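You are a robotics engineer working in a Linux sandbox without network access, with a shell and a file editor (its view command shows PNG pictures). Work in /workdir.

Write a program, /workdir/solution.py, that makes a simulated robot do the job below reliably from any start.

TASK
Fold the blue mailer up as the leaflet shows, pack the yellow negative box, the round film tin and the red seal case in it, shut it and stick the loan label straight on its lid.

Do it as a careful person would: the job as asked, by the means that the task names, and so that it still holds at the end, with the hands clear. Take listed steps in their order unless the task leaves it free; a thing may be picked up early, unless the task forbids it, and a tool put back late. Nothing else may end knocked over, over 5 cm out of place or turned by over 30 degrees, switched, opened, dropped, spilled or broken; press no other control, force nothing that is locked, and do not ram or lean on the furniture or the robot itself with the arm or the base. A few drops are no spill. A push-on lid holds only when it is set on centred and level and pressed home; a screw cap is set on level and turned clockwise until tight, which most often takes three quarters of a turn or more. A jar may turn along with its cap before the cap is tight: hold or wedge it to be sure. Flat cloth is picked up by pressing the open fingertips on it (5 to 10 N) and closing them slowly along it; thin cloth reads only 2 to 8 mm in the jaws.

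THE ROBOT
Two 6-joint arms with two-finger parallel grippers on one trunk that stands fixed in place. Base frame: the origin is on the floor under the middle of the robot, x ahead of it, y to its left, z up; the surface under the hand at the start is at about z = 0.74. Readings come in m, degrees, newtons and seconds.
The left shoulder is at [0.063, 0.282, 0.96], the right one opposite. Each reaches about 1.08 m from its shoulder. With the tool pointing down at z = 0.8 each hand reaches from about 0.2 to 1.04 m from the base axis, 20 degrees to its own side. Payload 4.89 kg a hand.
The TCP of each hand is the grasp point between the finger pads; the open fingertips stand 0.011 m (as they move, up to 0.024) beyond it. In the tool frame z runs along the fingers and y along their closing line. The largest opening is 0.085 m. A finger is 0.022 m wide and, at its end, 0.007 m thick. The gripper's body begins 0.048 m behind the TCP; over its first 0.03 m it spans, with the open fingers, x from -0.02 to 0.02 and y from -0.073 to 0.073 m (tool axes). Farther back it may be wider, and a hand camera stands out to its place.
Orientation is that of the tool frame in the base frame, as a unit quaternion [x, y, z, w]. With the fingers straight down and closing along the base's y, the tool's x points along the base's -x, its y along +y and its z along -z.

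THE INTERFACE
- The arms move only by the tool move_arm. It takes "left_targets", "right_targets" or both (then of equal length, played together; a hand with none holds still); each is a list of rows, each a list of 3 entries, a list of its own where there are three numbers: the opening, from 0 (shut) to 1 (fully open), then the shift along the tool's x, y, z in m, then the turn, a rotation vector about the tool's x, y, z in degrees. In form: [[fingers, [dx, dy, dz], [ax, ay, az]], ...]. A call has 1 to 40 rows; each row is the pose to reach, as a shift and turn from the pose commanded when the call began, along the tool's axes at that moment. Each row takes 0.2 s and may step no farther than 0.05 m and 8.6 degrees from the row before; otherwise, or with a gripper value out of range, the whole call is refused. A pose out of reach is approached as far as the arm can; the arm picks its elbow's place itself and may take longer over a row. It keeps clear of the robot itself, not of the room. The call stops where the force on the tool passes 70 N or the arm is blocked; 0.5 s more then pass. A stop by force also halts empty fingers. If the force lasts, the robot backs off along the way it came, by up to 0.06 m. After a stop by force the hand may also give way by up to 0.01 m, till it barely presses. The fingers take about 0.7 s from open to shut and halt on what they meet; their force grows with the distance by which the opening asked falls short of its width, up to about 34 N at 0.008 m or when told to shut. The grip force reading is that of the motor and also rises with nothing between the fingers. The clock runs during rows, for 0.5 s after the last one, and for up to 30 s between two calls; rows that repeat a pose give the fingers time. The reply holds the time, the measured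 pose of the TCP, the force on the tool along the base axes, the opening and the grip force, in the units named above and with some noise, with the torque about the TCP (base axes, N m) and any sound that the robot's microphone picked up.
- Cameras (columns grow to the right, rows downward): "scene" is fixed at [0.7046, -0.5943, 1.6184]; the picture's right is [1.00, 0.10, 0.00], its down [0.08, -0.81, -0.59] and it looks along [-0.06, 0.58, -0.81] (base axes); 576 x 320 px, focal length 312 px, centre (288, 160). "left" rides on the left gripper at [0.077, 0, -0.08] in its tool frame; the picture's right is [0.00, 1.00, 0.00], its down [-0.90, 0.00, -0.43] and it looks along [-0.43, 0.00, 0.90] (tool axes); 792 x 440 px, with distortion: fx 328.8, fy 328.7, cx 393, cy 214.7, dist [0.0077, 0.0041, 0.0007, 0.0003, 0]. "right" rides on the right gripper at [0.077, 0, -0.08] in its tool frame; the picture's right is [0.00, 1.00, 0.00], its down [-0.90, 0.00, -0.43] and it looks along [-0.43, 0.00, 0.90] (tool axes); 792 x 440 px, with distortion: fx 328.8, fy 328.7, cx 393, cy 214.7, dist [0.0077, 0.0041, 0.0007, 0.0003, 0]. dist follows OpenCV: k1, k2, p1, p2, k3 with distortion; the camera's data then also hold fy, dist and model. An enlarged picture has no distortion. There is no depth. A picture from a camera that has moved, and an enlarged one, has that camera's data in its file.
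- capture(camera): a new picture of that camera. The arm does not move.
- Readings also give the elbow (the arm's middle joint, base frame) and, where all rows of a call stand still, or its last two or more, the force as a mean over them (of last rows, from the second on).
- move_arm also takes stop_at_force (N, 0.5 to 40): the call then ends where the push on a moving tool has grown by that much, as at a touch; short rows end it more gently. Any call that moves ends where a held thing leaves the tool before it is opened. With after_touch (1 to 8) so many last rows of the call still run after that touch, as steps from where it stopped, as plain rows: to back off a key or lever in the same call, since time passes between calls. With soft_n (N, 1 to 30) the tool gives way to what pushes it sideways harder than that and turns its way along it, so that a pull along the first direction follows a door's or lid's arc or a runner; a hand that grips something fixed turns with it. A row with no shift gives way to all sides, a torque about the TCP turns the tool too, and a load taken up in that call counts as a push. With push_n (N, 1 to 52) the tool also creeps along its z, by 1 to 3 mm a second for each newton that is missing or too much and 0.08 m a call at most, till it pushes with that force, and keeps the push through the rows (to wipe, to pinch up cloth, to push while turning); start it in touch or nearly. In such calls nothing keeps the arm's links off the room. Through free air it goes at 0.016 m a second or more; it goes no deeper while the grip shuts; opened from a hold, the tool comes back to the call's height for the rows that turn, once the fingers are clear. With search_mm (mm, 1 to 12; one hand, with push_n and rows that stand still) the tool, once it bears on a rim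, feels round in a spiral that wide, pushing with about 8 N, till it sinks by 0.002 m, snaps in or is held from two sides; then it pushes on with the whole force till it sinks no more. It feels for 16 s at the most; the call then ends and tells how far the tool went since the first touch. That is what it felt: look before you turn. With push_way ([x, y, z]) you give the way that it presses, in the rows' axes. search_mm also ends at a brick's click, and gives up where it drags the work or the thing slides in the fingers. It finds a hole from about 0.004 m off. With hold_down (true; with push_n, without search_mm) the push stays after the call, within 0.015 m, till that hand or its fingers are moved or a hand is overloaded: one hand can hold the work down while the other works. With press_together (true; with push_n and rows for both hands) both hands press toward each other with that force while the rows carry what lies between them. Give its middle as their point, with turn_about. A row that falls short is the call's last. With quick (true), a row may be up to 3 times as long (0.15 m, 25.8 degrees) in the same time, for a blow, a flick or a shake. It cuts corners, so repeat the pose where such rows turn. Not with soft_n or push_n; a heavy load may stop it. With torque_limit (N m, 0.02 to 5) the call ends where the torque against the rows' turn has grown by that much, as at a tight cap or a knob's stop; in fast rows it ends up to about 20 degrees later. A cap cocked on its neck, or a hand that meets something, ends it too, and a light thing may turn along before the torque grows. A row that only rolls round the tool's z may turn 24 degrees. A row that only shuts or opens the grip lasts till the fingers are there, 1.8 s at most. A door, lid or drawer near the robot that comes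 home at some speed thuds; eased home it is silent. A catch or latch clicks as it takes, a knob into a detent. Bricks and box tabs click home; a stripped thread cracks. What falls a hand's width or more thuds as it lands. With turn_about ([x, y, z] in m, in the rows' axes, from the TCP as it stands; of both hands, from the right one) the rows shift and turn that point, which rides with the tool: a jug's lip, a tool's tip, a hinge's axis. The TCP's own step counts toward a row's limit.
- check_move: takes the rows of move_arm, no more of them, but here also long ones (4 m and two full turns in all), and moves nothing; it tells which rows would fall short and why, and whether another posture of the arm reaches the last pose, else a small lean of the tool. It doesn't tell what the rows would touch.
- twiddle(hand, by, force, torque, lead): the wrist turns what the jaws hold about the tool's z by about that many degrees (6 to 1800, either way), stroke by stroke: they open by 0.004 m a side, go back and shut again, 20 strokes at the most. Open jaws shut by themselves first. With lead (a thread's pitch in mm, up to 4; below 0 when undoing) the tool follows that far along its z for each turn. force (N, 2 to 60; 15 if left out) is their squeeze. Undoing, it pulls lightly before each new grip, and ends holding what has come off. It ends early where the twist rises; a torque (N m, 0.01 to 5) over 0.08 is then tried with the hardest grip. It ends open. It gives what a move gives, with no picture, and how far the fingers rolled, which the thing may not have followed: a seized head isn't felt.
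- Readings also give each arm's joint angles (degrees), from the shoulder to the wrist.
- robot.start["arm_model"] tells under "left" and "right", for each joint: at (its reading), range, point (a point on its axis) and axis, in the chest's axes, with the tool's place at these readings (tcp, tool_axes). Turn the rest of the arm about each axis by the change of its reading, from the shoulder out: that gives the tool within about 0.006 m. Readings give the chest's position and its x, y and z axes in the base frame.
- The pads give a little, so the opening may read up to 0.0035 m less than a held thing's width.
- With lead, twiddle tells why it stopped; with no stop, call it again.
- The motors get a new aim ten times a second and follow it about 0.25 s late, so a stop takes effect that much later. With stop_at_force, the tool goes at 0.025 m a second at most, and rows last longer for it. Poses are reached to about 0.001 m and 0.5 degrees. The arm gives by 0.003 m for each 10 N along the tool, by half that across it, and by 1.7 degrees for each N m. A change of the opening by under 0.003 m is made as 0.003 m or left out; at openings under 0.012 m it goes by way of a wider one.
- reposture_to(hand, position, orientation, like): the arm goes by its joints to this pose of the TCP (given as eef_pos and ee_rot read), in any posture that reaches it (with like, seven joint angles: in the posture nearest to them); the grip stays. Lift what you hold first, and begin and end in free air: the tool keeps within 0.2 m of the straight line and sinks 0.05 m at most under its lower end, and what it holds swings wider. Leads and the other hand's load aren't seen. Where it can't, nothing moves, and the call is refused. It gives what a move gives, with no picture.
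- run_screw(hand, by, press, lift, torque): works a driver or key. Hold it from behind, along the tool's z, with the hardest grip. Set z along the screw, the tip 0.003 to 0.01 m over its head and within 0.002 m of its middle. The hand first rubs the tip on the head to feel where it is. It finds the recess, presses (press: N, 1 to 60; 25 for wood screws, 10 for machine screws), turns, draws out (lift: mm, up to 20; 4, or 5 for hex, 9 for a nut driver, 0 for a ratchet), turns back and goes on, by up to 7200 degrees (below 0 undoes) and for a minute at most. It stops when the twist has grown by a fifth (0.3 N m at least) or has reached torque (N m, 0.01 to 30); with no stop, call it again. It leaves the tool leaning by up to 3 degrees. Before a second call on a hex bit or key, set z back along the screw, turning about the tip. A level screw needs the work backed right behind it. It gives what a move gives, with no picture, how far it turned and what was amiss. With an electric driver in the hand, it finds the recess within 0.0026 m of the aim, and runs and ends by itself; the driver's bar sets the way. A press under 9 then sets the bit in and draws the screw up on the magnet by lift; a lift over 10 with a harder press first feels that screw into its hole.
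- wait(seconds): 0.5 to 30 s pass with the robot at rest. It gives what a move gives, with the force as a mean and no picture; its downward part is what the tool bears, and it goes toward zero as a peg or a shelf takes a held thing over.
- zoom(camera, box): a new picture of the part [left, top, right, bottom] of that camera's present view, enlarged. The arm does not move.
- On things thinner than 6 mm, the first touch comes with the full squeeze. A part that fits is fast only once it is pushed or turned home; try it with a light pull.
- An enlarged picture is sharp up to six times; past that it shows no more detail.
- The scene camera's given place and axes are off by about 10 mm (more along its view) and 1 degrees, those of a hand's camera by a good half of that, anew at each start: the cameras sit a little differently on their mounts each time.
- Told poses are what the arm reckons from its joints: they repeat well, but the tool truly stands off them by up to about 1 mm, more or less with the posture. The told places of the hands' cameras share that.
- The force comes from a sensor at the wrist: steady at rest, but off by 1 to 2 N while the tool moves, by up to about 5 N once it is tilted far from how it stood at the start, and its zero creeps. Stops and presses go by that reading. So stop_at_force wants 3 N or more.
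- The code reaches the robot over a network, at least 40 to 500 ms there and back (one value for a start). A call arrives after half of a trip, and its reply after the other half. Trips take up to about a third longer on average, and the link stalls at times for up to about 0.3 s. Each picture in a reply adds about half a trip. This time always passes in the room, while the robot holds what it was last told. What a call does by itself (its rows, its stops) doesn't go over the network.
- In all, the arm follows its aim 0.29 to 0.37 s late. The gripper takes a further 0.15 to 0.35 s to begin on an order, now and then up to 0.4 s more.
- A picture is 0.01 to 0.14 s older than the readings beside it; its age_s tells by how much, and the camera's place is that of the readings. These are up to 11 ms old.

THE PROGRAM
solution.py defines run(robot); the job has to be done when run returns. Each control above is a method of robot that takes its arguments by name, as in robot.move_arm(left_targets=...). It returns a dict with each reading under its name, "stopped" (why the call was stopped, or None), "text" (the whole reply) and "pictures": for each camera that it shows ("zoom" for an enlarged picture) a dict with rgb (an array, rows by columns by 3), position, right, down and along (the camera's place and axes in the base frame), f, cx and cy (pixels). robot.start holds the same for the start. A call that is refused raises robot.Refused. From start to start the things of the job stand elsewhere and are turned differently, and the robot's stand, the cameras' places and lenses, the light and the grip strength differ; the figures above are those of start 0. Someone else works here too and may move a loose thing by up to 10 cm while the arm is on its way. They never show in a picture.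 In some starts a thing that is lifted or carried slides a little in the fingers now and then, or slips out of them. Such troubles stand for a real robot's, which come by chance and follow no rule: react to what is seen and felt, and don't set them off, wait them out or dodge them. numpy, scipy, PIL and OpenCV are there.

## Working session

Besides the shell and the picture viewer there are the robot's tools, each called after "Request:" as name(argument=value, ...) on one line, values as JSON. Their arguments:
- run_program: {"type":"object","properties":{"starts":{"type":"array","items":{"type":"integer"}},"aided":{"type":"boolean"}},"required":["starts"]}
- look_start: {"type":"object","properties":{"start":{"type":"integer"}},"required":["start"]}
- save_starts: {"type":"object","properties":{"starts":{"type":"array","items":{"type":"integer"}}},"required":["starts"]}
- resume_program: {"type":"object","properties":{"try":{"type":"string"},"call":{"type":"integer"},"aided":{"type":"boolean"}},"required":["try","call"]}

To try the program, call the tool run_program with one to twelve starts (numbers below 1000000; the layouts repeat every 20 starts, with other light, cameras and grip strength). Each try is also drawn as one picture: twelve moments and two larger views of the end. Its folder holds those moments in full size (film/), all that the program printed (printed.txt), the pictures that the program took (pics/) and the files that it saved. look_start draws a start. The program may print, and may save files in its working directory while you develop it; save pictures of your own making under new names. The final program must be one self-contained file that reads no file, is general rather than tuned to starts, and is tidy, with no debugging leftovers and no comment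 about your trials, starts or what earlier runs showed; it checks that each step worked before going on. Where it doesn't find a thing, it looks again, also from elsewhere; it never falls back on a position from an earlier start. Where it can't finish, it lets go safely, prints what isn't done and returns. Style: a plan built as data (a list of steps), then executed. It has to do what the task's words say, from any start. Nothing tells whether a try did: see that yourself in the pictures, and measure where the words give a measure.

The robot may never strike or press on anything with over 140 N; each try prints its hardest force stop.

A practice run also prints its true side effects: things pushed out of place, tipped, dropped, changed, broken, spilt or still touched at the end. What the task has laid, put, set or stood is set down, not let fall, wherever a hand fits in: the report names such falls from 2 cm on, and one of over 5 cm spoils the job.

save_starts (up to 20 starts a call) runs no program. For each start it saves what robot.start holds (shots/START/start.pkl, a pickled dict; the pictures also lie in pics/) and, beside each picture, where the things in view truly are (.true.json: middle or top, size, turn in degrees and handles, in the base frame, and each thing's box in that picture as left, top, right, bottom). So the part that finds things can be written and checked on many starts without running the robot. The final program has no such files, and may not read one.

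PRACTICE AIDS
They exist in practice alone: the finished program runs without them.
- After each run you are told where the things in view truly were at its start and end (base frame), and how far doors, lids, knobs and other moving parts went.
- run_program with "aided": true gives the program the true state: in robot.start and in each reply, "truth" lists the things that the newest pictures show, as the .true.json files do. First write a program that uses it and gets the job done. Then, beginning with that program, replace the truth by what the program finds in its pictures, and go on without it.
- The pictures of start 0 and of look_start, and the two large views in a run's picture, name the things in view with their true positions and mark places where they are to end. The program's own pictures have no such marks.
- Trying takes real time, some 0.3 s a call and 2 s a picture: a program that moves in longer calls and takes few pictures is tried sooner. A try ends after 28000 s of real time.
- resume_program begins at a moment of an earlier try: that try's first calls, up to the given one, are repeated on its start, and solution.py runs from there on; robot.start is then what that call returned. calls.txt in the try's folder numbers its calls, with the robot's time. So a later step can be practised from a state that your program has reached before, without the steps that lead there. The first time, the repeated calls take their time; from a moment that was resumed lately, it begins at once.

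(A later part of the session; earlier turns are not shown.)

```bash
cd /workdir; cat src/3_sight.py
```

```text
# ------------------------------------------------------------------------------------------------------------- sight

class View:
    """A hand camera's picture, freed of distortion. `clear` leaves out the fingers, unless what they hold is wanted."""

    def __init__(self, hand, picture, opening, mount, holding=False):
        self.hand = hand
        self.focal = vec(picture['f'], picture.get('fy', picture['f']))
        self.centre = vec(picture['cx'], picture['cy']) - .5
        lens = np.array([[self.focal[0], 0, self.centre[0]], [0, self.focal[1], self.centre[1]], [0, 0, 1]])
        rows, columns = picture['rgb'].shape[:2]
        u, v = cv2.initUndistortRectifyMap(lens, vec(*picture.get('dist', [0] * 5)), None, lens, (columns, rows), cv2.CV_32F)
        self.rgb = cv2.remap(np.float32(picture['rgb']), u, v, cv2.INTER_LINEAR, borderMode=cv2.BORDER_REPLICATE)
        self.told = 1000 * vec(*picture['position']), np.array([picture[k] for k in ('right', 'down', 'along')], float)
        self.remount(mount)
        x, y = np.meshgrid(abs(np.arange(columns) - self.centre[0]), np.arange(rows) - self.centre[1])
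        x, y = x / self.focal[0], y / self.focal[1] - .12
        self.clear = (y < 0) | (x > .47 + 1.4 * y) | ((x < .25 * opening - .03) & (y < .48)) | holding
        self.clear &= (u > 3) & (u < columns - 4) & (v > 3) & (v < rows - 4)

    def remount(self, mount):
        """Corrects the told place of the camera by a shift and a turn along its own axes."""
        position, axes = self.told
        self.position = position + mount[:3] @ axes
        self.axes = Rotation.from_rotvec(np.radians(mount[3:])).as_matrix() @ axes

    def project(self, points):
        local = (points - self.position) @ self.axes.T
        return self.centre + self.focal * local[..., :2] / np.maximum(local[..., 2:], 20)

    def rays(self, pixels):
        return np.c_[(pixels - self.centre) / self.focal, np.ones(len(pixels))] @ self.axes


def sample(image, pixels):
    pixels = np.float32(pixels)
    return cv2.remap(np.float32(image), pixels[..., 0], pixels[..., 1], cv2.INTER_LINEAR)


def first_met(view, pixels, solids):
    """For each pixel: whether it should show the colour of the solids, and the depth of what it shows."""
    rays = view.rays(pixels)
    depth, coloured = np.full(len(rays), np.inf), np.zeros(len(rays), bool)
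    for prism, R, t in solids:
        slope = rays @ R @ prism.normals.T
        crossing = (prism.offsets - prism.normals @ ((view.position - t) @ R)) / np.where(slope == 0, 1e-9, slope)
        entry = np.where(slope < 0, crossing, -np.inf)
        near = entry.max(1)
        met = (near > 0) & (near < np.where(slope < 0, np.inf, crossing).min(1)) & (near < depth)
        depth[met], coloured[met] = near[met], prism.coloured[entry[met].argmax(1)]
    return coloured, depth


Edges = namedtuple('Edges', 'solid marks normals found expected')


def find_edges(view, colour, solids, reach):
    """Finds, within `reach` pixels, the visible borders of the solids' colour, which is where `colour` is above 0."""
    solid = np.concatenate([[k] * len(prism.marks) for k, (prism, _, _) in enumerate(solids)])
    marks = np.vstack([prism.marks for prism, _, _ in solids])
    points = np.vstack([prism.marks @ R.T + t for prism, R, t in solids])
    pixels = view.project(points)
    along = view.project(points + np.vstack([prism.tangents @ R.T for prism, R, _ in solids])) - pixels
    along /= np.linalg.norm(along, axis=1, keepdims=True) + 1e-9
    normals = along[:, ::-1] * [1, -1]
    shown, depth = first_met(view, np.vstack([pixels + k * normals for k in (-1.2, -.1, .1, 1.2)]), solids)
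    shown, depth = shown.reshape(4, -1), depth.reshape(4, -1)[1:3].min(0)
    border = (shown[0] == shown[1]) & (shown[1] != shown[2]) & (shown[2] == shown[3])
    border &= abs(depth - (points - view.position) @ view.axes[2]) < 2
    border &= sample(view.clear, pixels[None])[0] > .99
    normals[shown[2]] *= -1
    solid, marks, pixels, along, normals = (part[border] for part in (solid, marks, pixels, along, normals))
    if not border.any():
        return Edges(solid, marks, normals, pixels, 0)
    steps = np.arange(-reach - 2, reach + 2.1, .5)
    line = pixels[:, None] + steps[:, None] * normals[:, None]
    profile = sum(sample(colour, line + k * along[:, None]) for k in (-1.3, 0, 1.3)) / 3
    drop = profile[:, 2:-6] - profile[:, 6:-2]
    inside, outside = profile[:, :-8], np.minimum(profile[:, 6:-2], profile[:, 8:])
    worth = drop * (inside > 3) * (outside < .4 * inside) * (1 - .5 * (steps[4:-4] / reach) ** 2)
    rows, best = np.arange(len(pixels)), worth.argmax(1).clip(1, drop.shape[1] - 2)
    before, peak, after = (drop[rows, best + k] for k in (-1, 0, 1))
    offset = steps[4:-4][best] + .5 * ((before - after) / np.minimum(2 * (before - 2 * peak + after), -1e-6)).clip(-1, 1)
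    good = worth[rows, best] > 6
    return Edges(solid[good], marks[good], normals[good], (pixels + offset[:, None] * normals)[good], len(pixels))


def fit_edges(views, colours, model, values, spreads, reaches=(8, 4, 2.5, 2.5)):
    """Adjusts `values` so that the solids `model(values)` meet the colour's borders in the views.

    Gives the values and the share of the expected border that was met.
    """
    first = values = vec(*values)
    for reach in reaches:
        edges = [find_edges(view, colour, model(values), reach) for view, colour in zip(views, colours)]

        def misses(trial):
            _, R, t = zip(*model(trial))
            R, t = np.array(R), np.array(t)
            return np.concatenate([
                ((view.project(np.einsum('nij,nj->ni', R[e.solid], e.marks) + t[e.solid]) - e.found) * e.normals).sum(1)
                for view, e in zip(views, edges)])

        def cost(trial):
            miss = misses(trial) / (reach / 4)
            return np.r_[np.sign(miss) * np.sqrt(np.log1p(miss ** 2)) * reach / 4, (trial - first) / spreads]
        values = least_squares(cost, values, max_nfev=12, ftol=1e-3).x
    return values, (abs(misses(values)) < 1.2).sum() / max(1, sum(e.expected for e in edges))


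def drawn(view, solids):
    """The picture, 1 for their colour and 0 for the rest, that the solids should give."""
    image = np.zeros(view.clear.shape, np.float32)
    placed = [(prism, prism.corners @ R.T + t, (view.position - t) @ R) for prism, R, t in solids]
    for prism, corners, eye in sorted(placed, key=lambda entry: entry[1][:, 2].mean()):
        pixels, n = np.int32(view.project(corners) * 8), prism.sides
        for k in np.flatnonzero(prism.normals @ eye > prism.offsets)[::-1]:
            face = pixels[[k, (k + 1) % n, (k + 1) % n + n, k + n]] if k < n else pixels[(k - n) * n:][:n]
            cv2.fillConvexPoly(image, face, float(prism.coloured[k]), shift=3)
    return image


def match(views, evidence, shapes, around, radius, yaws, cell):
    """Where on the level of `around` a pattern best fits; gives (x, y, yaw) and a score of 1 at most.

    `evidence(view)` runs from -1 to 1. `shapes` are convex outlines, each with the evidence it asks for, one over the other.
    """
    half = int(max(np.linalg.norm(outline, axis=1).max() for outline, _ in shapes) / cell) + 1
    ticks = np.arange(-(radius // cell) - half, radius // cell + half + 1) * cell
    x, y = np.meshgrid(around[0] + ticks, around[1] + ticks, indexing='ij')
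    level = np.dstack([x, y, 0 * x + around[2]])
    seen = sum(sample(evidence(view) * view.clear, view.project(level)) for view in views)
    count = sum(sample(view.clear, view.project(level)) for view in views)
    seen, count = seen / np.maximum(count, 1), np.minimum(count, 1)
    best = None, 0
    for yaw in yaws:
        pattern = np.zeros((2 * half + 1,) * 2, np.float32)
        for outline, weight in shapes:
            corners = (np.array(outline) @ turn_z(yaw)[:2, :2].T)[:, ::-1] / cell + half
            cv2.fillConvexPoly(pattern, np.int32(corners * 8), weight, shift=3)
        pattern /= abs(pattern).sum()
        scores = cv2.matchTemplate(seen, pattern, cv2.TM_CCORR)
        scores /= np.maximum(cv2.matchTemplate(count, abs(pattern), cv2.TM_CCORR), .6) ** .7
        row, column = np.unravel_index(scores.argmax(), scores.shape)
        if scores[row, column] > best[1]:
            best = vec(x[row + half, 0], y[0, column + half], yaw), scores[row, column]
    return best


# ------------------------------------------------------------------------------------------------- seeing the mailer

def blue(view):
    return view.rgb[..., 2] - 1.25 * view.rgb[..., 0]


def blue_evidence(view):
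    """1 where the picture shows the mailer's blue, -1 where it shows anything else, its cut edges included."""
    smooth = cv2.GaussianBlur(view.rgb, (0, 0), .6)
    hue = (smooth[..., 2] - smooth[..., 0]) / (smooth.sum(-1) + 10)
    level = np.maximum(cv2.dilate(hue, np.ones((7, 7))), .34)
    return np.clip((hue / level - .525) / .175, -1, 1)


class Mailer:
    """Where the mailer stands and how far its creases are bent."""

    PLACE = ('x', 'y', 'yaw')

    def __init__(self, place, bends):
        self.place, self.bends = vec(*place), dict(bends)

    def __getitem__(self, key):
        return self.bends[key] if key in self.bends else self.place[self.PLACE.index(key)]

    def changed(self, changes):
        return Mailer([changes.get(key, self[key]) for key in self.PLACE],
                      {name: changes.get(name, bend) for name, bend in self.bends.items()})

    def frame(self, mirror=False):
        return Frame(*self.place, mirror=mirror)

    def rolled(self, side):
        return self[side + 'outer'] > 82 and self[side + 'top'] + self[side + 'inner'] > 160

    def showing(self):
        """The panels that aren't shut away under others."""
        return [name for name in PANELS if not ('ear' in name and self.rolled(name[0]))
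                and not ('wing' in name and self['lid'] > 80)]

    def solids(self):
        frame = self.frame()
        places = folded(self.bends, frame.R, frame.origin)
        return [(PRISMS[name], *places[name]) for name in self.showing()]


def find_blank(views):
    shapes = [(panel.outline, 1.) for panel in PANELS.values()]
    place, score = match(views, blue_evidence, shapes, (620, 0, TABLE), 400, range(-180, 180, 3), 5)
    return Mailer(place, {name: 0. for name in PANELS if name != 'floor'}) if score > .5 else None


def calibrate(views, mailer):
    """Fits both cameras' mounts together with the flat mailer's place; gives the mailer, the mounts and the fit."""
    def mounts(values):
        return {'left': values[3:9], 'right': values[9:15]}

    def model(values):
        for view in views:
            view.remount(mounts(values)[view.hand])
        return Mailer(values[:3], mailer.bends).solids()
    spreads = vec(50, 50, 20, *[4, 4, 8, .6, .6, .6] * 2)
    values, fit = fit_edges(views, [blue(view) for view in views], model, np.r_[mailer.place, np.zeros(12)], spreads,
                            (20, 12, 8, 4, 2.5, 2.5))
    return Mailer(values[:3], mailer.bends), mounts(values), fit


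def track(views, before, expected):
    """The mailer as the views show it, after a step that should have brought about `expected`; and the fit."""
    colours = [blue(view) for view in views]
    weights = [blue_evidence(view) * view.clear for view in views]

    def cover(mailer):
        solids = mailer.solids()
        return sum(float(np.vdot(drawn(view, solids), weight)) for view, weight in zip(views, weights))

    def scan(mailer, ways, amounts):
        """The best of the changes along `ways`; of equal ones, the smallest."""
        options = [(mailer.changed({key: mailer[key] + way * amount for key, way in ways.items()}), amount)
                   for amount in amounts]
        return max(options, key=lambda option: cover(option[0]) - .5 * abs(option[1]))[0]

    def polish(mailer, reaches):
        keys = [*Mailer.PLACE, *mailer.showing()[1:]]
        spreads = vec(*(10 if key in Mailer.PLACE or key in expected else 3 for key in keys))
        values, fit = fit_edges(views, colours, lambda trial: mailer.changed(dict(zip(keys, trial))).solids(),
                                [mailer[key] for key in keys], spreads, reaches)
        return mailer.changed(dict(zip(keys, values))), fit

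    def settle(mailer, strides):
        for stride in strides:
            for key in Mailer.PLACE:
                mailer = scan(mailer, {key: .5 if key == 'yaw' else 1}, stride * np.arange(-3, 4))
        for coarse in (True, False):
            for name in [name for name in PANELS if name in expected]:
                amounts = np.r_[0, np.arange(-60, 125, 6) - mailer[name]] if coarse else np.arange(-6, 7, 2)
                mailer = scan(mailer, {name: 1}, amounts)
                for child in expected:
                    if child in PANELS and PANELS[child].parent == name and PANELS[child].outward == PANELS[name].outward:
                        mailer = scan(mailer, {name: 1, child: -1}, np.arange(-4, 5) * (6 if coarse else 2))
        return polish(mailer, (6, 3, 2.5))

    guess = max(before.changed(expected), before, key=cover)
    mailer, fit = settle(guess, (4, 2))
    if fit < GOOD_FIT:
        mailer, fit = max((mailer, fit), *(settle(start, (30, 20, 12, 8, 4, 2)) for start in (before.changed(expected), before)),
                          key=lambda result: cover(result[0]))
    return mailer, fit


GOOD_FIT = .6

# ----------------------------------------------------------------------------------------------- seeing other things


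def channels(view):
    return np.moveaxis(view.rgb, -1, 0)


def yellow(view):
    r, g, b = channels(view)
    return np.minimum(r, g) - 2.1 * b - 8


def red(view):
    r, g, b = channels(view)
    return r - 1.9 * np.maximum(g, b) - 5


def green(view):
    r, g, b = channels(view)
    return g - 1.12 * np.maximum(r, b)


def silver(view):
    return np.minimum(view.rgb.min(-1) - .76 * view.rgb.max(-1), .3 * (view.rgb.max(-1) - 70))


def bright(view):
    white = view.rgb[..., 2]
    return white - .7 * np.maximum(cv2.dilate(cv2.blur(white, (3, 3)), np.ones((25, 25))), 70)


def paper(view):
    r, g, b = channels(view)
    return np.minimum(np.minimum(b - .76 * r, r - .76 * b), .5 * bright(view))


def circle(diameter):
    return [(diameter / 2 * cos(angle), diameter / 2 * sin(angle)) for angle in range(0, 360, 15)]


def plate(length, width, ring):
    """The pattern of a rectangle of one colour on a ground of another."""
    return [(rectangle(length + 2 * ring, width + 2 * ring), -1.), (rectangle(length, width), 1.)]


# A thing is found by the pattern of its colour, and then placed exactly by the outline of its bright part.
Look = namedtuple('Look', 'colour shapes bright_part yaws')
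HALF_TURN = range(-90, 90, 5)
YELLOW_BOX = Look(yellow, plate(105, 48, 4) + [(rectangle(80, 30), -.5)], rectangle(80, 29.5), HALF_TURN)
RED_CASE = Look(red, plate(70, 46, 4) + [(rectangle(54, 28), -.5)], rectangle(54, 28.5), HALF_TURN)
TIN = Look(silver, [(circle(74), -1.), (circle(56), 1.)], circle(56), [0])
TIN_STICKER = Look(paper, plate(36.5, 18.5, 8), rectangle(36.5, 18.5), HALF_TURN)
FELT = Look(green, plate(138, 238, 15) + [(rectangle(110, 215), .15)], None, HALF_TURN)
LABEL = Look(paper, plate(92, 114, 16), rectangle(92, 114), HALF_TURN)
FEEDER_TOP = TABLE + 75


def locate(views, look, around, radius):
    """A thing whose top is level with `around`, as a frame on the middle of that top; None if it isn't there."""
    def evidence(view):
        return np.tanh(look.colour(view) / (.02 * view.rgb.sum(-1) + 2))
    place, score = match(views, evidence, look.shapes, around, radius, look.yaws, 2)
    if score < .45:
        return None
    if look.bright_part:
        prism = Prism(look.bright_part, .1)
        place, _ = fit_edges(views, [bright(view) for view in views],
                             lambda trial: [(prism, turn_z(trial[2]), vec(*trial[:2], around[2]))], place, vec(5, 5, 5))
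    return Frame(*place, around[2])


def locate_label(views, around, radius):
    """The label on its feeder; its X runs from its free edge toward the feeder's dark top."""
    label = locate(views, LABEL, around, radius)
    if label:
        patch = np.dstack(np.meshgrid(np.arange(54, 86, 4), np.arange(-40, 41, 8), [0]))

        def warmth(yaw):
            pixels = views[0].project(Frame(*label.origin[:2], yaw, around[2])(patch))
            return np.median(sample(views[0].rgb[..., 0] - views[0].rgb[..., 2], pixels))
        label = Frame(*label.origin[:2], wrap(min(label.yaw, label.yaw + 180, key=warmth)), around[2])
    return label
```

```bash
cd /workdir; cat src/4_job.py src/6_plan.py dev/tail.py dev/build.py
```

```text
# ------------------------------------------------------------------------------------------- what is known of the job

PARKED = looking((-20, 0, 60), 440, 270, 38)
LOOKOUTS = ((640, 330), (760, 300), (500, 330), (640, 480), (640, 80))


class Job:
    """The arms, the cameras and all that they have found."""

    def __init__(self, robot):
        self.robot, self.rig = robot, Rig(robot)
        self.mounts = {hand: np.zeros(6) for hand in HANDS}
        self.mailer = self.tray = self.feeder = self.depth = None
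        self.views, self.finished, self.tries = [], set(), 0

    def view(self, hand, holding=False):
        picture = self.robot.capture(camera=hand)['pictures'][hand]
        return View(hand, picture, self.rig.width(hand) / FULL_OPENING, self.mounts[hand], holding)

    def park(self):
        """Both hands go up beside the mailer, from where their cameras see all of it."""
        x, y, yaw = self.mailer.place
        self.rig.glide({hand: Frame(x, y, np.clip(yaw, -15, 15), mirror=hand == 'left')(PARKED) for hand in HANDS})

    def look(self, expected):
        """Finds the mailer anew, after a step that should have left its place and creases as in `expected`."""
        for _ in range(2):
            self.park()
            self.views = [self.view(hand) for hand in HANDS]
            before = self.mailer
            self.mailer, fit = track(self.views, before, expected)
            if fit >= GOOD_FIT and np.linalg.norm(self.mailer.place - before.place) < 150:
                return
        raise Hitch('the mailer is not to be made out')

    def in_place(self, hand):
        """Whether that hand's camera shows the mailer where it was last seen."""
        view = self.view(hand)
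        expected = cv2.dilate(drawn(view, self.mailer.solids()), np.ones((41, 41))) > 0
        seen = (blue_evidence(view) > .5) & view.clear
        return (seen & ~expected).sum() < .04 * seen.sum() + 1500

    def confirm(self, hand):
        if not self.in_place(hand):
            raise Hitch('the mailer has been moved')

    def search(self, hand, finder, height, last=None):
        """Looks for a thing where it was last seen and then all over that hand's side, and then from straight above."""
        sign = 1 if hand == 'left' else -1
        spots = [(x, sign * y) for x, y in LOOKOUTS]
        for x, y in ([last.origin[:2]] if last else []) + spots:
            found = Frame(x, y, 0, height)
            for distance, radius in ((430, 260), (330, 60)):
                self.rig.glide({hand: looking(found.origin, distance, 180 - 50 * sign, 8)})
                found = finder([self.view(hand)], found.origin, radius)
                if not found:
                    break
            else:
                return found
        raise Hitch('a thing is not to be found')

    def obstacles(self):
        """What stands beside the mailer, as (frame, middle, half size, height)."""
        return [(self.tray, (0, 0), (76, 126), 24), (self.feeder, (24, 0), (70, 60), 76)]

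    def retreat(self):
        """Lets go of the mailer and lifts the hands clear."""
        for hand in HANDS:
            if self.rig.width(hand) > 1.5 and self.rig.grip(hand) > 5:
                self.rig.play({hand: self.rig.aim[hand]._replace(g=min(1., self.rig.width(hand) / FULL_OPENING + .2))}, settle=4)
        for hand in HANDS:
            pose = self.rig.measured(hand)
            if pose.p[2] < TABLE + 250:
                back = shifted(pose, -25 * pose.R[:, 2])
                self.rig.play({hand: [back, shifted(back, (TABLE + 275 - back.p[2]) * UP)]}, step=15)


def survey(job):
    """Finds the flat mailer, the tray and the label, and checks the cameras' mounts against the mailer's outline."""
    job.mounts = {hand: np.zeros(6) for hand in HANDS}
    x = (640, 520, 760)[job.tries % 3]
    job.rig.glide({'left': looking((x, 210, TABLE), 500, 180, 5), 'right': looking((x, -210, TABLE), 500, 180, 5)})
    views = [job.view(hand) for hand in HANDS]
    job.mailer = find_blank(views)
    if not job.mailer:
        raise Hitch('the mailer is not to be found')
    job.park()
    mailer, mounts, fit = calibrate(views + [job.view(hand) for hand in HANDS], job.mailer)
    if fit < .7:
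        job.mailer = None
        raise Hitch('the pictures of the mailer disagree')
    job.mailer, job.mounts = mailer, mounts
    job.tray = job.search('left', lambda views, *where: locate(views, FELT, *where), TABLE + 5)
    job.feeder = job.search('right', locate_label, FEEDER_TOP)
    ends = mailer.frame()(low_points(mailer))[:, 0]
    job.depth = min(ends.min(), job.tray(np.c_[rectangle(150, 250), np.zeros(4)])[:, 0].min()), ends.max()
    job.finished.add('survey')


# ------------------------------------------------------------------------------------------------------- making room

# What a step needs: the points that the hands sweep, the farthest point they work at, and the least and greatest x.
Room = namedtuple('Room', 'swept farthest xs')
ARM_BASES = np.array([(60, 420), (60, -420)])
REACH = 890
ON_FLOOR = against((-8, 55, BOARD), lean(90, 20, 90))
HOLDERS = [(x, y, 60) for x in (-32, 16) for y in (-195, 195)]  # the cameras of hands that bear on the floor


def low_points(mailer):
    """The mailer's outline, once as low as the tray and once as low as the feeder."""
    places = folded(mailer.bends)
    points = np.vstack([np.vstack([PRISMS[name].corners, PRISMS[name].marks]) @ R.T + t for name, (R, t) in places.items()])
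    points = points[np.argsort(-np.hypot(points[:, 0], points[:, 1]))]
    layers = [points[points[:, 2] < height] for height in (32, 84)]
    return np.unique(np.vstack([layer[np.unique(np.degrees(np.arctan2(layer[:, 1], layer[:, 0])) // 3, return_index=True)[1]]
                                for layer in layers]), axis=0)


def set_out(places, points):
    """The x and y in the room of points of the mailer's frame, for each of many places of the mailer."""
    places, points = np.float32(places), np.float32(points)
    turn = np.radians(places[:, 2:])
    return (places[:, :1] + np.cos(turn) * points[:, 0] - np.sin(turn) * points[:, 1],
            places[:, 1:2] + np.sin(turn) * points[:, 0] + np.cos(turn) * points[:, 1])


def clearance(job, places, points):
    least = np.full(len(places), 100.)
    for frame, middle, half, height in job.obstacles():
        seen = np.c_[frame.local(np.c_[places[:, :2], 0 * least])[:, :2] - middle, places[:, 2] - frame.yaw]
        along, across = (abs(part) - size for part, size in zip(set_out(seen, points[points[:, 2] < height + 8]), half))
        least = np.minimum(least, np.maximum(np.maximum(along, across), .707 * (along + across)).min(1, initial=100))
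    return least


def lacks(job, places, room):
    """By how much the mailer at these places misses each thing that a step needs; below 0 it has that much to spare."""
    points = np.vstack([low_points(job.mailer), HOLDERS, np.reshape(room.swept, (-1, 3))])
    x, y = set_out(places, [*rectangle(123, 217), room.farthest])
    reach = np.hypot(x[:, 4:] - ARM_BASES[:, 0], y[:, 4:] - ARM_BASES[:, 1]).min(1)
    return np.array([3 - clearance(job, places, points), job.depth[0] - 10 - x[:, :4].min(1), x[:, 4] - job.depth[1] - 50,
                     reach - REACH, room.xs[0] - places[:, 0], places[:, 0] - room.xs[1], 4 * (abs(places[:, 2]) - 15)])


def best_place(job, rooms):
    """A place that the mailer can be dragged straight to, which suits the first of `rooms` and if possible the later ones."""
    now = job.mailer.place
    grid = np.meshgrid(np.arange(*rooms[0].xs, 8.) + 5, np.arange(-220, 240, 5.), np.arange(-12, 13, 4.))
    places = np.stack(grid, -1).reshape(-1, 3)
    lack = lacks(job, places, rooms[0])
    cost = (20 * (lack + 4).clip(0) + 3 * (lack + 14).clip(0)).sum(0)
    cost += abs(places[:, 2]) + .05 * abs(places[:, 0] - 580) + .03 * np.linalg.norm(places - now, axis=1)
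    order = np.argsort(cost)[:2000]
    places, cost = places[order], cost[order]
    for room in rooms[1:]:
        cost += np.minimum((lacks(job, places, room) + 6).clip(0).sum(0), 25)
    points = np.vstack([low_points(job.mailer), HOLDERS])
    free = min(clearance(job, now[None], points)[0], 5)
    for share in np.linspace(.1, 1, 10):
        cost += 30 * (free - clearance(job, now + share * (places - now), points)).clip(0)
    return places[cost.argmin()]


def drag(job, goal):
    """Slides the mailer over the table under two fingers; they go a little farther, since they creep on the card."""
    rig, start = job.rig, job.mailer.place
    goal = start + 1.1 * (goal - start)
    pose = shifted(ON_FLOOR, (RIM - BOARD) * UP * (job.mailer['lid'] > 80))
    heights = dict.fromkeys(HANDS, 0.)

    def both(places, *offsets):
        return {hand: [Frame(*place, mirror=hand == 'right')(shifted(pose, vec(*offset) + heights[hand] * UP))
                       for place in places for offset in offsets] for hand in HANDS}
    rig.glide(both([start], (-25, 25, 90)))
    job.confirm('left')
    rig.glide(both([start], (-5, 5, 20), (0, 0, 6)), step=20)
    for hand in HANDS:
        heights[hand] = rig.feel(hand, -14 * UP).p[2] - TABLE - pose.p[2]
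    rig.go(both([start], (0, 0, -4)), settle=1)
    rig.go(both(np.linspace(start, goal, 9)[1:], (0, 0, -4)), step=10, settle=1)
    rig.glide(both([goal], (0, 0, 12), (-25, 25, 90)), step=20)


def make_room(job, rooms):
    for _ in range(4):
        if lacks(job, job.mailer.place[None], rooms[0]).max() <= 0:
            return
        goal = best_place(job, rooms)
        if np.linalg.norm(goal - job.mailer.place) < 5:
            return
        drag(job, goal)
        job.look(dict(zip(Mailer.PLACE, goal)))


# -------------------------------------------------------------------------------------------------------------- plan

def ground(side, *areas):
    """Points that fill areas beside the mailer, each given as (least x, greatest x, reach, height)."""
    return [(x, y if side == 'L' else -y, z) for low, high, reach, z in areas
            for x in np.linspace(low, high, 2 + (high - low) // 60) for y in np.linspace(130, reach, 2 + (reach - 130) // 70)]


def ear_room(side):
    return Room(ground(side, (-110, 10, 232, 60), (10, 170, 266, 45), (-110, 160, 172, 0)), (230, 0), (500, 650))


def roll_room(side):
    return Room(ground(side, (-16, 16, 266, 0), (-16, 16, 311, 75)), (150, 0), (500, 660))


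WALL_ROOM = Room([], (310, 0), (500, 650))
PACK_ROOM = Room(ground('L', (-20, 130, 195, 0)), (150, 0), (500, 660))
LID_ROOM = Room([], (150, 0), (500, 660))
LABEL_ROOM = Room([], (70, 0), (570, 680))


def bent(ease, **least):
    """Whether creases are bent that far at least; after each further try, `ease` less will do."""
    return lambda job: all(job.mailer[name] >= angle - ease * max(0, job.tries - 1) for name, angle in least.items())


def slid(item, job):
    place = packed(job, item)
    return place is not None and (place[1] - item.end) * np.sign(item.end) > -4


def label_straight(job):
    error = label_on_lid(job, job.views)
    return error is not None and abs(error[2]) < 5 and abs(error[0]) < 13 and abs(error[1]) < 22


# A step is tried till it is done; `expected` is how it should leave the creases.
Step = namedtuple('Step', 'name do done room expected')
PLAN = [
    Step('find the mailer, the tray and the label', survey, lambda job: 'survey' in job.finished, None, {}),
    Step('fold the back wall up', fold_back, bent(4, back=82), WALL_ROOM,
         {'back': 79, 'lid': -13, 'flap': 25, 'Lback ear': -25, 'Rback ear': -25}),
    Step('fold the front wall up', fold_front, bent(4, front=84), LID_ROOM, {'front': 85, 'Lfront ear': -30, 'Rfront ear': -30}),
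    *(Step(f'fold the {name} ears in', partial(fold_ears, side), bent(2, **{side + 'front ear': EAR_IN, side + 'back ear': EAR_IN}),
           ear_room(side), {'front': 80, 'back': 75, side + 'front ear': 88, side + 'back ear': 86})
      for name, side in (('right', 'R'), ('left', 'L'))),
    Step('stand the front and back walls upright', square_walls, bent(2, front=UPRIGHT, back=UPRIGHT, lid=-8), LID_ROOM,
         {'front': 86, 'back': 85, 'lid': 2}),
    *(Step(f'roll the {name} wall in', partial(roll_side, side), lambda job, side=side: side + 'tabs' in job.finished and job.mailer.rolled(side),
           roll_room(side), {'front': 88, 'back': 88, side + 'outer': 90, side + 'top': 88, side + 'inner': 92})
      for name, side in (('left', 'L'), ('right', 'R'))),
    *(step for item in ITEMS for step in (
        Step(f'pack the {item.name}', partial(pack, item), lambda job, item=item: packed(job, item) is not None, PACK_ROOM, {}),
        Step(f'slide the {item.name} to its end', partial(slide, item), partial(slid, item), None, {}))[:2 if item.end else 1]),
    *(Step(f'fold the {name} wing in', partial(fold_wing, side), bent(2, **{side + 'wing': 83}), None, {side + 'wing': 90, 'lid': 0})
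      for name, side in (('right', 'R'), ('left', 'L'))),
    Step('fold the flap in', fold_flap, bent(3, flap=54), None, {'lid': 2, 'flap': 64}),
    Step('shut the lid', shut_lid, bent(0, lid=86), None, {'lid': 91, 'flap': 89}),
    Step('lay the label on the lid', lay_label, lambda job: label_on_lid(job, job.views) is not None, LABEL_ROOM, {}),
    Step('press the label on', press_label, lambda job: 'pressed' in job.finished and label_straight(job), None, {}),
]
TRIES = 4


def carry_out(job, step, later):
    """Tries a step till a look shows that it is done; gives whether it is."""
    job.tries = 0
    while not step.done(job):
        if job.tries == TRIES:
            return False
        try:
            if step.room:
                make_room(job, [step.room] + [other.room for other in later if other.room][:3])
            step.do(job)
        except (Hitch, job.robot.Refused) as hitch:
            print(f'Hitch in "{step.name}": {hitch}')
            job.retreat()
        if job.mailer:
            job.look(step.expected)
        job.tries += 1
    return True


def run(robot):
    job = Job(robot)
    for k, step in enumerate(PLAN):
        try:
            done = carry_out(job, step, PLAN[k + 1:])
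        except (Hitch, robot.Refused) as hitch:
            print(f'Gave up: {hitch}')
            job.retreat()
            done = False
        if not done:
            print('Not done: ' + '; '.join(step.name for step in PLAN[k:]))
            return
    print('All done.')


# ===================================================================================================== dev harness
import pickle as _pickle, time as _time, traceback as _tb, base64 as _b64, copy as _copy
_LOG, _TXT = [], open('log.txt', 'w')
def _say(*a):
    print(*a, file=_TXT, flush=True)
def _short(n):
    n = n.replace('blue mailer ', '').replace('right ', 'R').replace('left ', 'L').replace('wall top', 'top').replace(' wall', '').replace('lid wing', 'wing').replace('tuck ', '')
    return n
def _true(truth):
    T = {t['name']: t for t in truth or []}
    out = {_short(n): t['now'] for n, t in T.items() if 'now' in t and n.startswith('blue mailer')}
    if 'blue mailer' in T:
        m = T['blue mailer']; out.update(x=m['centre'][0]*1000, y=m['centre'][1]*1000, yaw=wrap(m['yaw']+90))
    return out
class _Proxy:
    def __init__(s, robot, n0):
        s._r, s.start, s.Refused, s.n, s.clock, s.truth, s.fmax = robot, robot.start, robot.Refused, n0, 0, [], 0
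    def __getattr__(s, name):
        def call(**k):
            s.n += 1
            r = getattr(s._r, name)(**k)
            s.clock = r.get('clock', s.clock)
            if name == 'capture':
                s.truth = r.get('truth')
                s.pic = r['pictures'][k['camera']]
            return r
        return call
def _state(job):
    return dict(mounts=job.mounts, mailer=job.mailer and (job.mailer.place, job.mailer.bends), depth=job.depth, finished=set(job.finished),
                aim={h: tuple(p) for h, p in job.rig.aim.items()},
                frames={k: (*v.origin[:2], v.yaw, v.origin[2]) for k, v in vars(job).items() if isinstance(v, Frame)},
                extra={k: v for k, v in vars(job).items() if isinstance(v, (dict, float, int, np.ndarray)) and k != 'mounts'})
_view, _look, _play, _carry, _track = Job.view, Job.look, Rig.play, carry_out, track
def _view2(job, hand, *a, **k):
    v = _view(job, hand, *a, **k); R = job.robot
    v.n, v.truth = R.n, R.truth
    _LOG.append(dict(kind='view', n=R.n, hand=hand, opening=job.rig.width(hand)/FULL_OPENING, mount=job.mounts[hand], a=a, k=k, truth=R.truth,
                     pic={q: w for q, w in R.pic.items() if q != 'rgb'}, jpg=cv2.imencode('.png', np.uint8(R.pic['rgb']))[1], state=_copy.deepcopy(_state(job))))
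    return v
def track(views, before, expected, *a, **k):
    t = _time.process_time()
    m, fit = _track(views, before, expected, *a, **k)
    T = {}
    for v in views: T.update(_true(v.truth))
    _LOG.append(dict(kind='track', ns=[v.n for v in views], before=(before.place, before.bends), expected=expected, true=T, got=(m.place, m.bends), fit=fit))
    keys = [*Mailer.PLACE, *m.showing()[1:]]
    _say(f'  track {[v.n for v in views]} fit {fit:.2f} {_time.process_time()-t:.1f}s', ' '.join(
        f'{q}={m[q]:.0f}' + (f'({T[q]:.0f}!)' if q in T and abs(T[q]-m[q]) > (2 if q in Mailer.PLACE else 4) else '')
        for q in keys if q in Mailer.PLACE or abs(m[q]-before[q]) > 3 or abs(T.get(q, m[q])-m[q]) > 4))
    return m, fit
def _play2(rig, paths, *a, **k):
    n0, start = rig.robot.n, dict(rig.aim)
    why = _play(rig, paths, *a, **k)
    f = {h: np.round(rig.reply[h+'_wrist_force']).astype(int).tolist() for h in paths}
    _LOG.append(dict(kind='play', n=(n0+1, rig.robot.n), paths={h: [tuple(p) for p in (v if isinstance(v, list) else [v])] for h, v in paths.items()},
                     start={h: tuple(p) for h, p in start.items()}, a=a, k=k, why=why, text=rig.reply['text'],
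                     measured={h: tuple(rig.measured(h)) for h in HANDS}, step=_STEP[0], mailer=_STEP[1].mailer and (_STEP[1].mailer.place, _STEP[1].mailer.bends)))
    heard = [l for l in rig.reply['text'].splitlines() if 'heard' in l]
    if (why and 'as much as was asked' not in why) or heard or max(np.linalg.norm(v) for v in f.values()) > 33:
        _say(f'    call {rig.robot.n}', why or '', heard, f, [round(rig.width(h), 1) for h in paths])
    return why
_STEP = [None, None]
def carry_out(job, step, later):
    k = len(PLAN)-len(later)-1
    _STEP[:] = k, job
    _LOG.append(dict(kind='step', k=k, n=job.robot.n, state=_copy.deepcopy(_state(job))))
    _say(f'[{k}] call {job.robot.n} t={job.robot.clock:.0f} {step.name}')
    if _STOP is not None and k >= _STOP:
        raise KeyboardInterrupt
    return _carry(job, step, later)
_print = print
def print(*a, **k):
    _print(*a, **k)
    if 'file' not in k: _say('  >>', f'(call {_STEP[1].robot.n})' if _STEP[1] else '', *a)
Job.view, Rig.play = _view2, _play2
_run, _init = run, Job.__init__
def run(robot):
    global PLAN
    R = _Proxy(robot, _RESUME['n'] if _RESUME else 0)
    if _RESUME:
        R.start = R.wait(seconds=.5)
        def init(job, robot):
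            _init(job, robot); S = _RESUME['state']
            job.mounts, job.depth, job.finished = S['mounts'], S['depth'], S['finished']
            job.mailer = Mailer(*S['mailer'])
            for q, v in S['frames'].items(): setattr(job, q, Frame(*v))
            for q, v in S['extra'].items(): setattr(job, q, v)
            job.rig.aim = {h: Pose(*p) for h, p in S['aim'].items()}
            _STEP[:] = _RESUME['k'], job
            job.look({})
        Job.__init__ = init
        PLAN[:_RESUME['k']] = [step._replace(done=lambda job: True) for step in PLAN[:_RESUME['k']]]
    try:
        _run(R)
    except KeyboardInterrupt:
        pass
    except Exception:
        _say(_tb.format_exc()); _print(_tb.format_exc())
    finally:
        _say(f'end call {R.n} t={R.clock:.0f} cpu={_time.process_time():.0f}')
        _pickle.dump(_LOG, open('log.pkl', 'wb'))
"""build.py [final] | [stop=K] [resume=runs/NNN_startS:K]"""
import sys, glob, pickle, base64
args = dict(a.split('=') if '=' in a else (a, '') for a in sys.argv[1:])
src = ''.join(open(f).read() for f in sorted(glob.glob('/workdir/src/[1-6]_*.py')))
if 'final' not in args:
    res = None
    if 'resume' in args:
        d, k = args['resume'].split(':')
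        d = glob.glob(f'/workdir/runs/{d}*')[0]
        res = [e for e in pickle.load(open(d+'/log.pkl', 'rb')) if e['kind'] == 'step' and e['k'] == int(k)][-1]
        print('resume', d.split('/')[-1], 'call', res['n'])
    src += '\nimport pickle as _pickle, base64 as _b64\n_RESUME = _pickle.loads(_b64.b64decode(%r))\n_STOP = %s\n' % (base64.b64encode(pickle.dumps(res)), args.get('stop'))
    src += open('/workdir/dev/tail.py').read()
    if 'extra' in args:
        src += open(args['extra']).read()
open('/workdir/solution.py', 'w').write(src)
compile(src, 'solution.py', 'exec')
```

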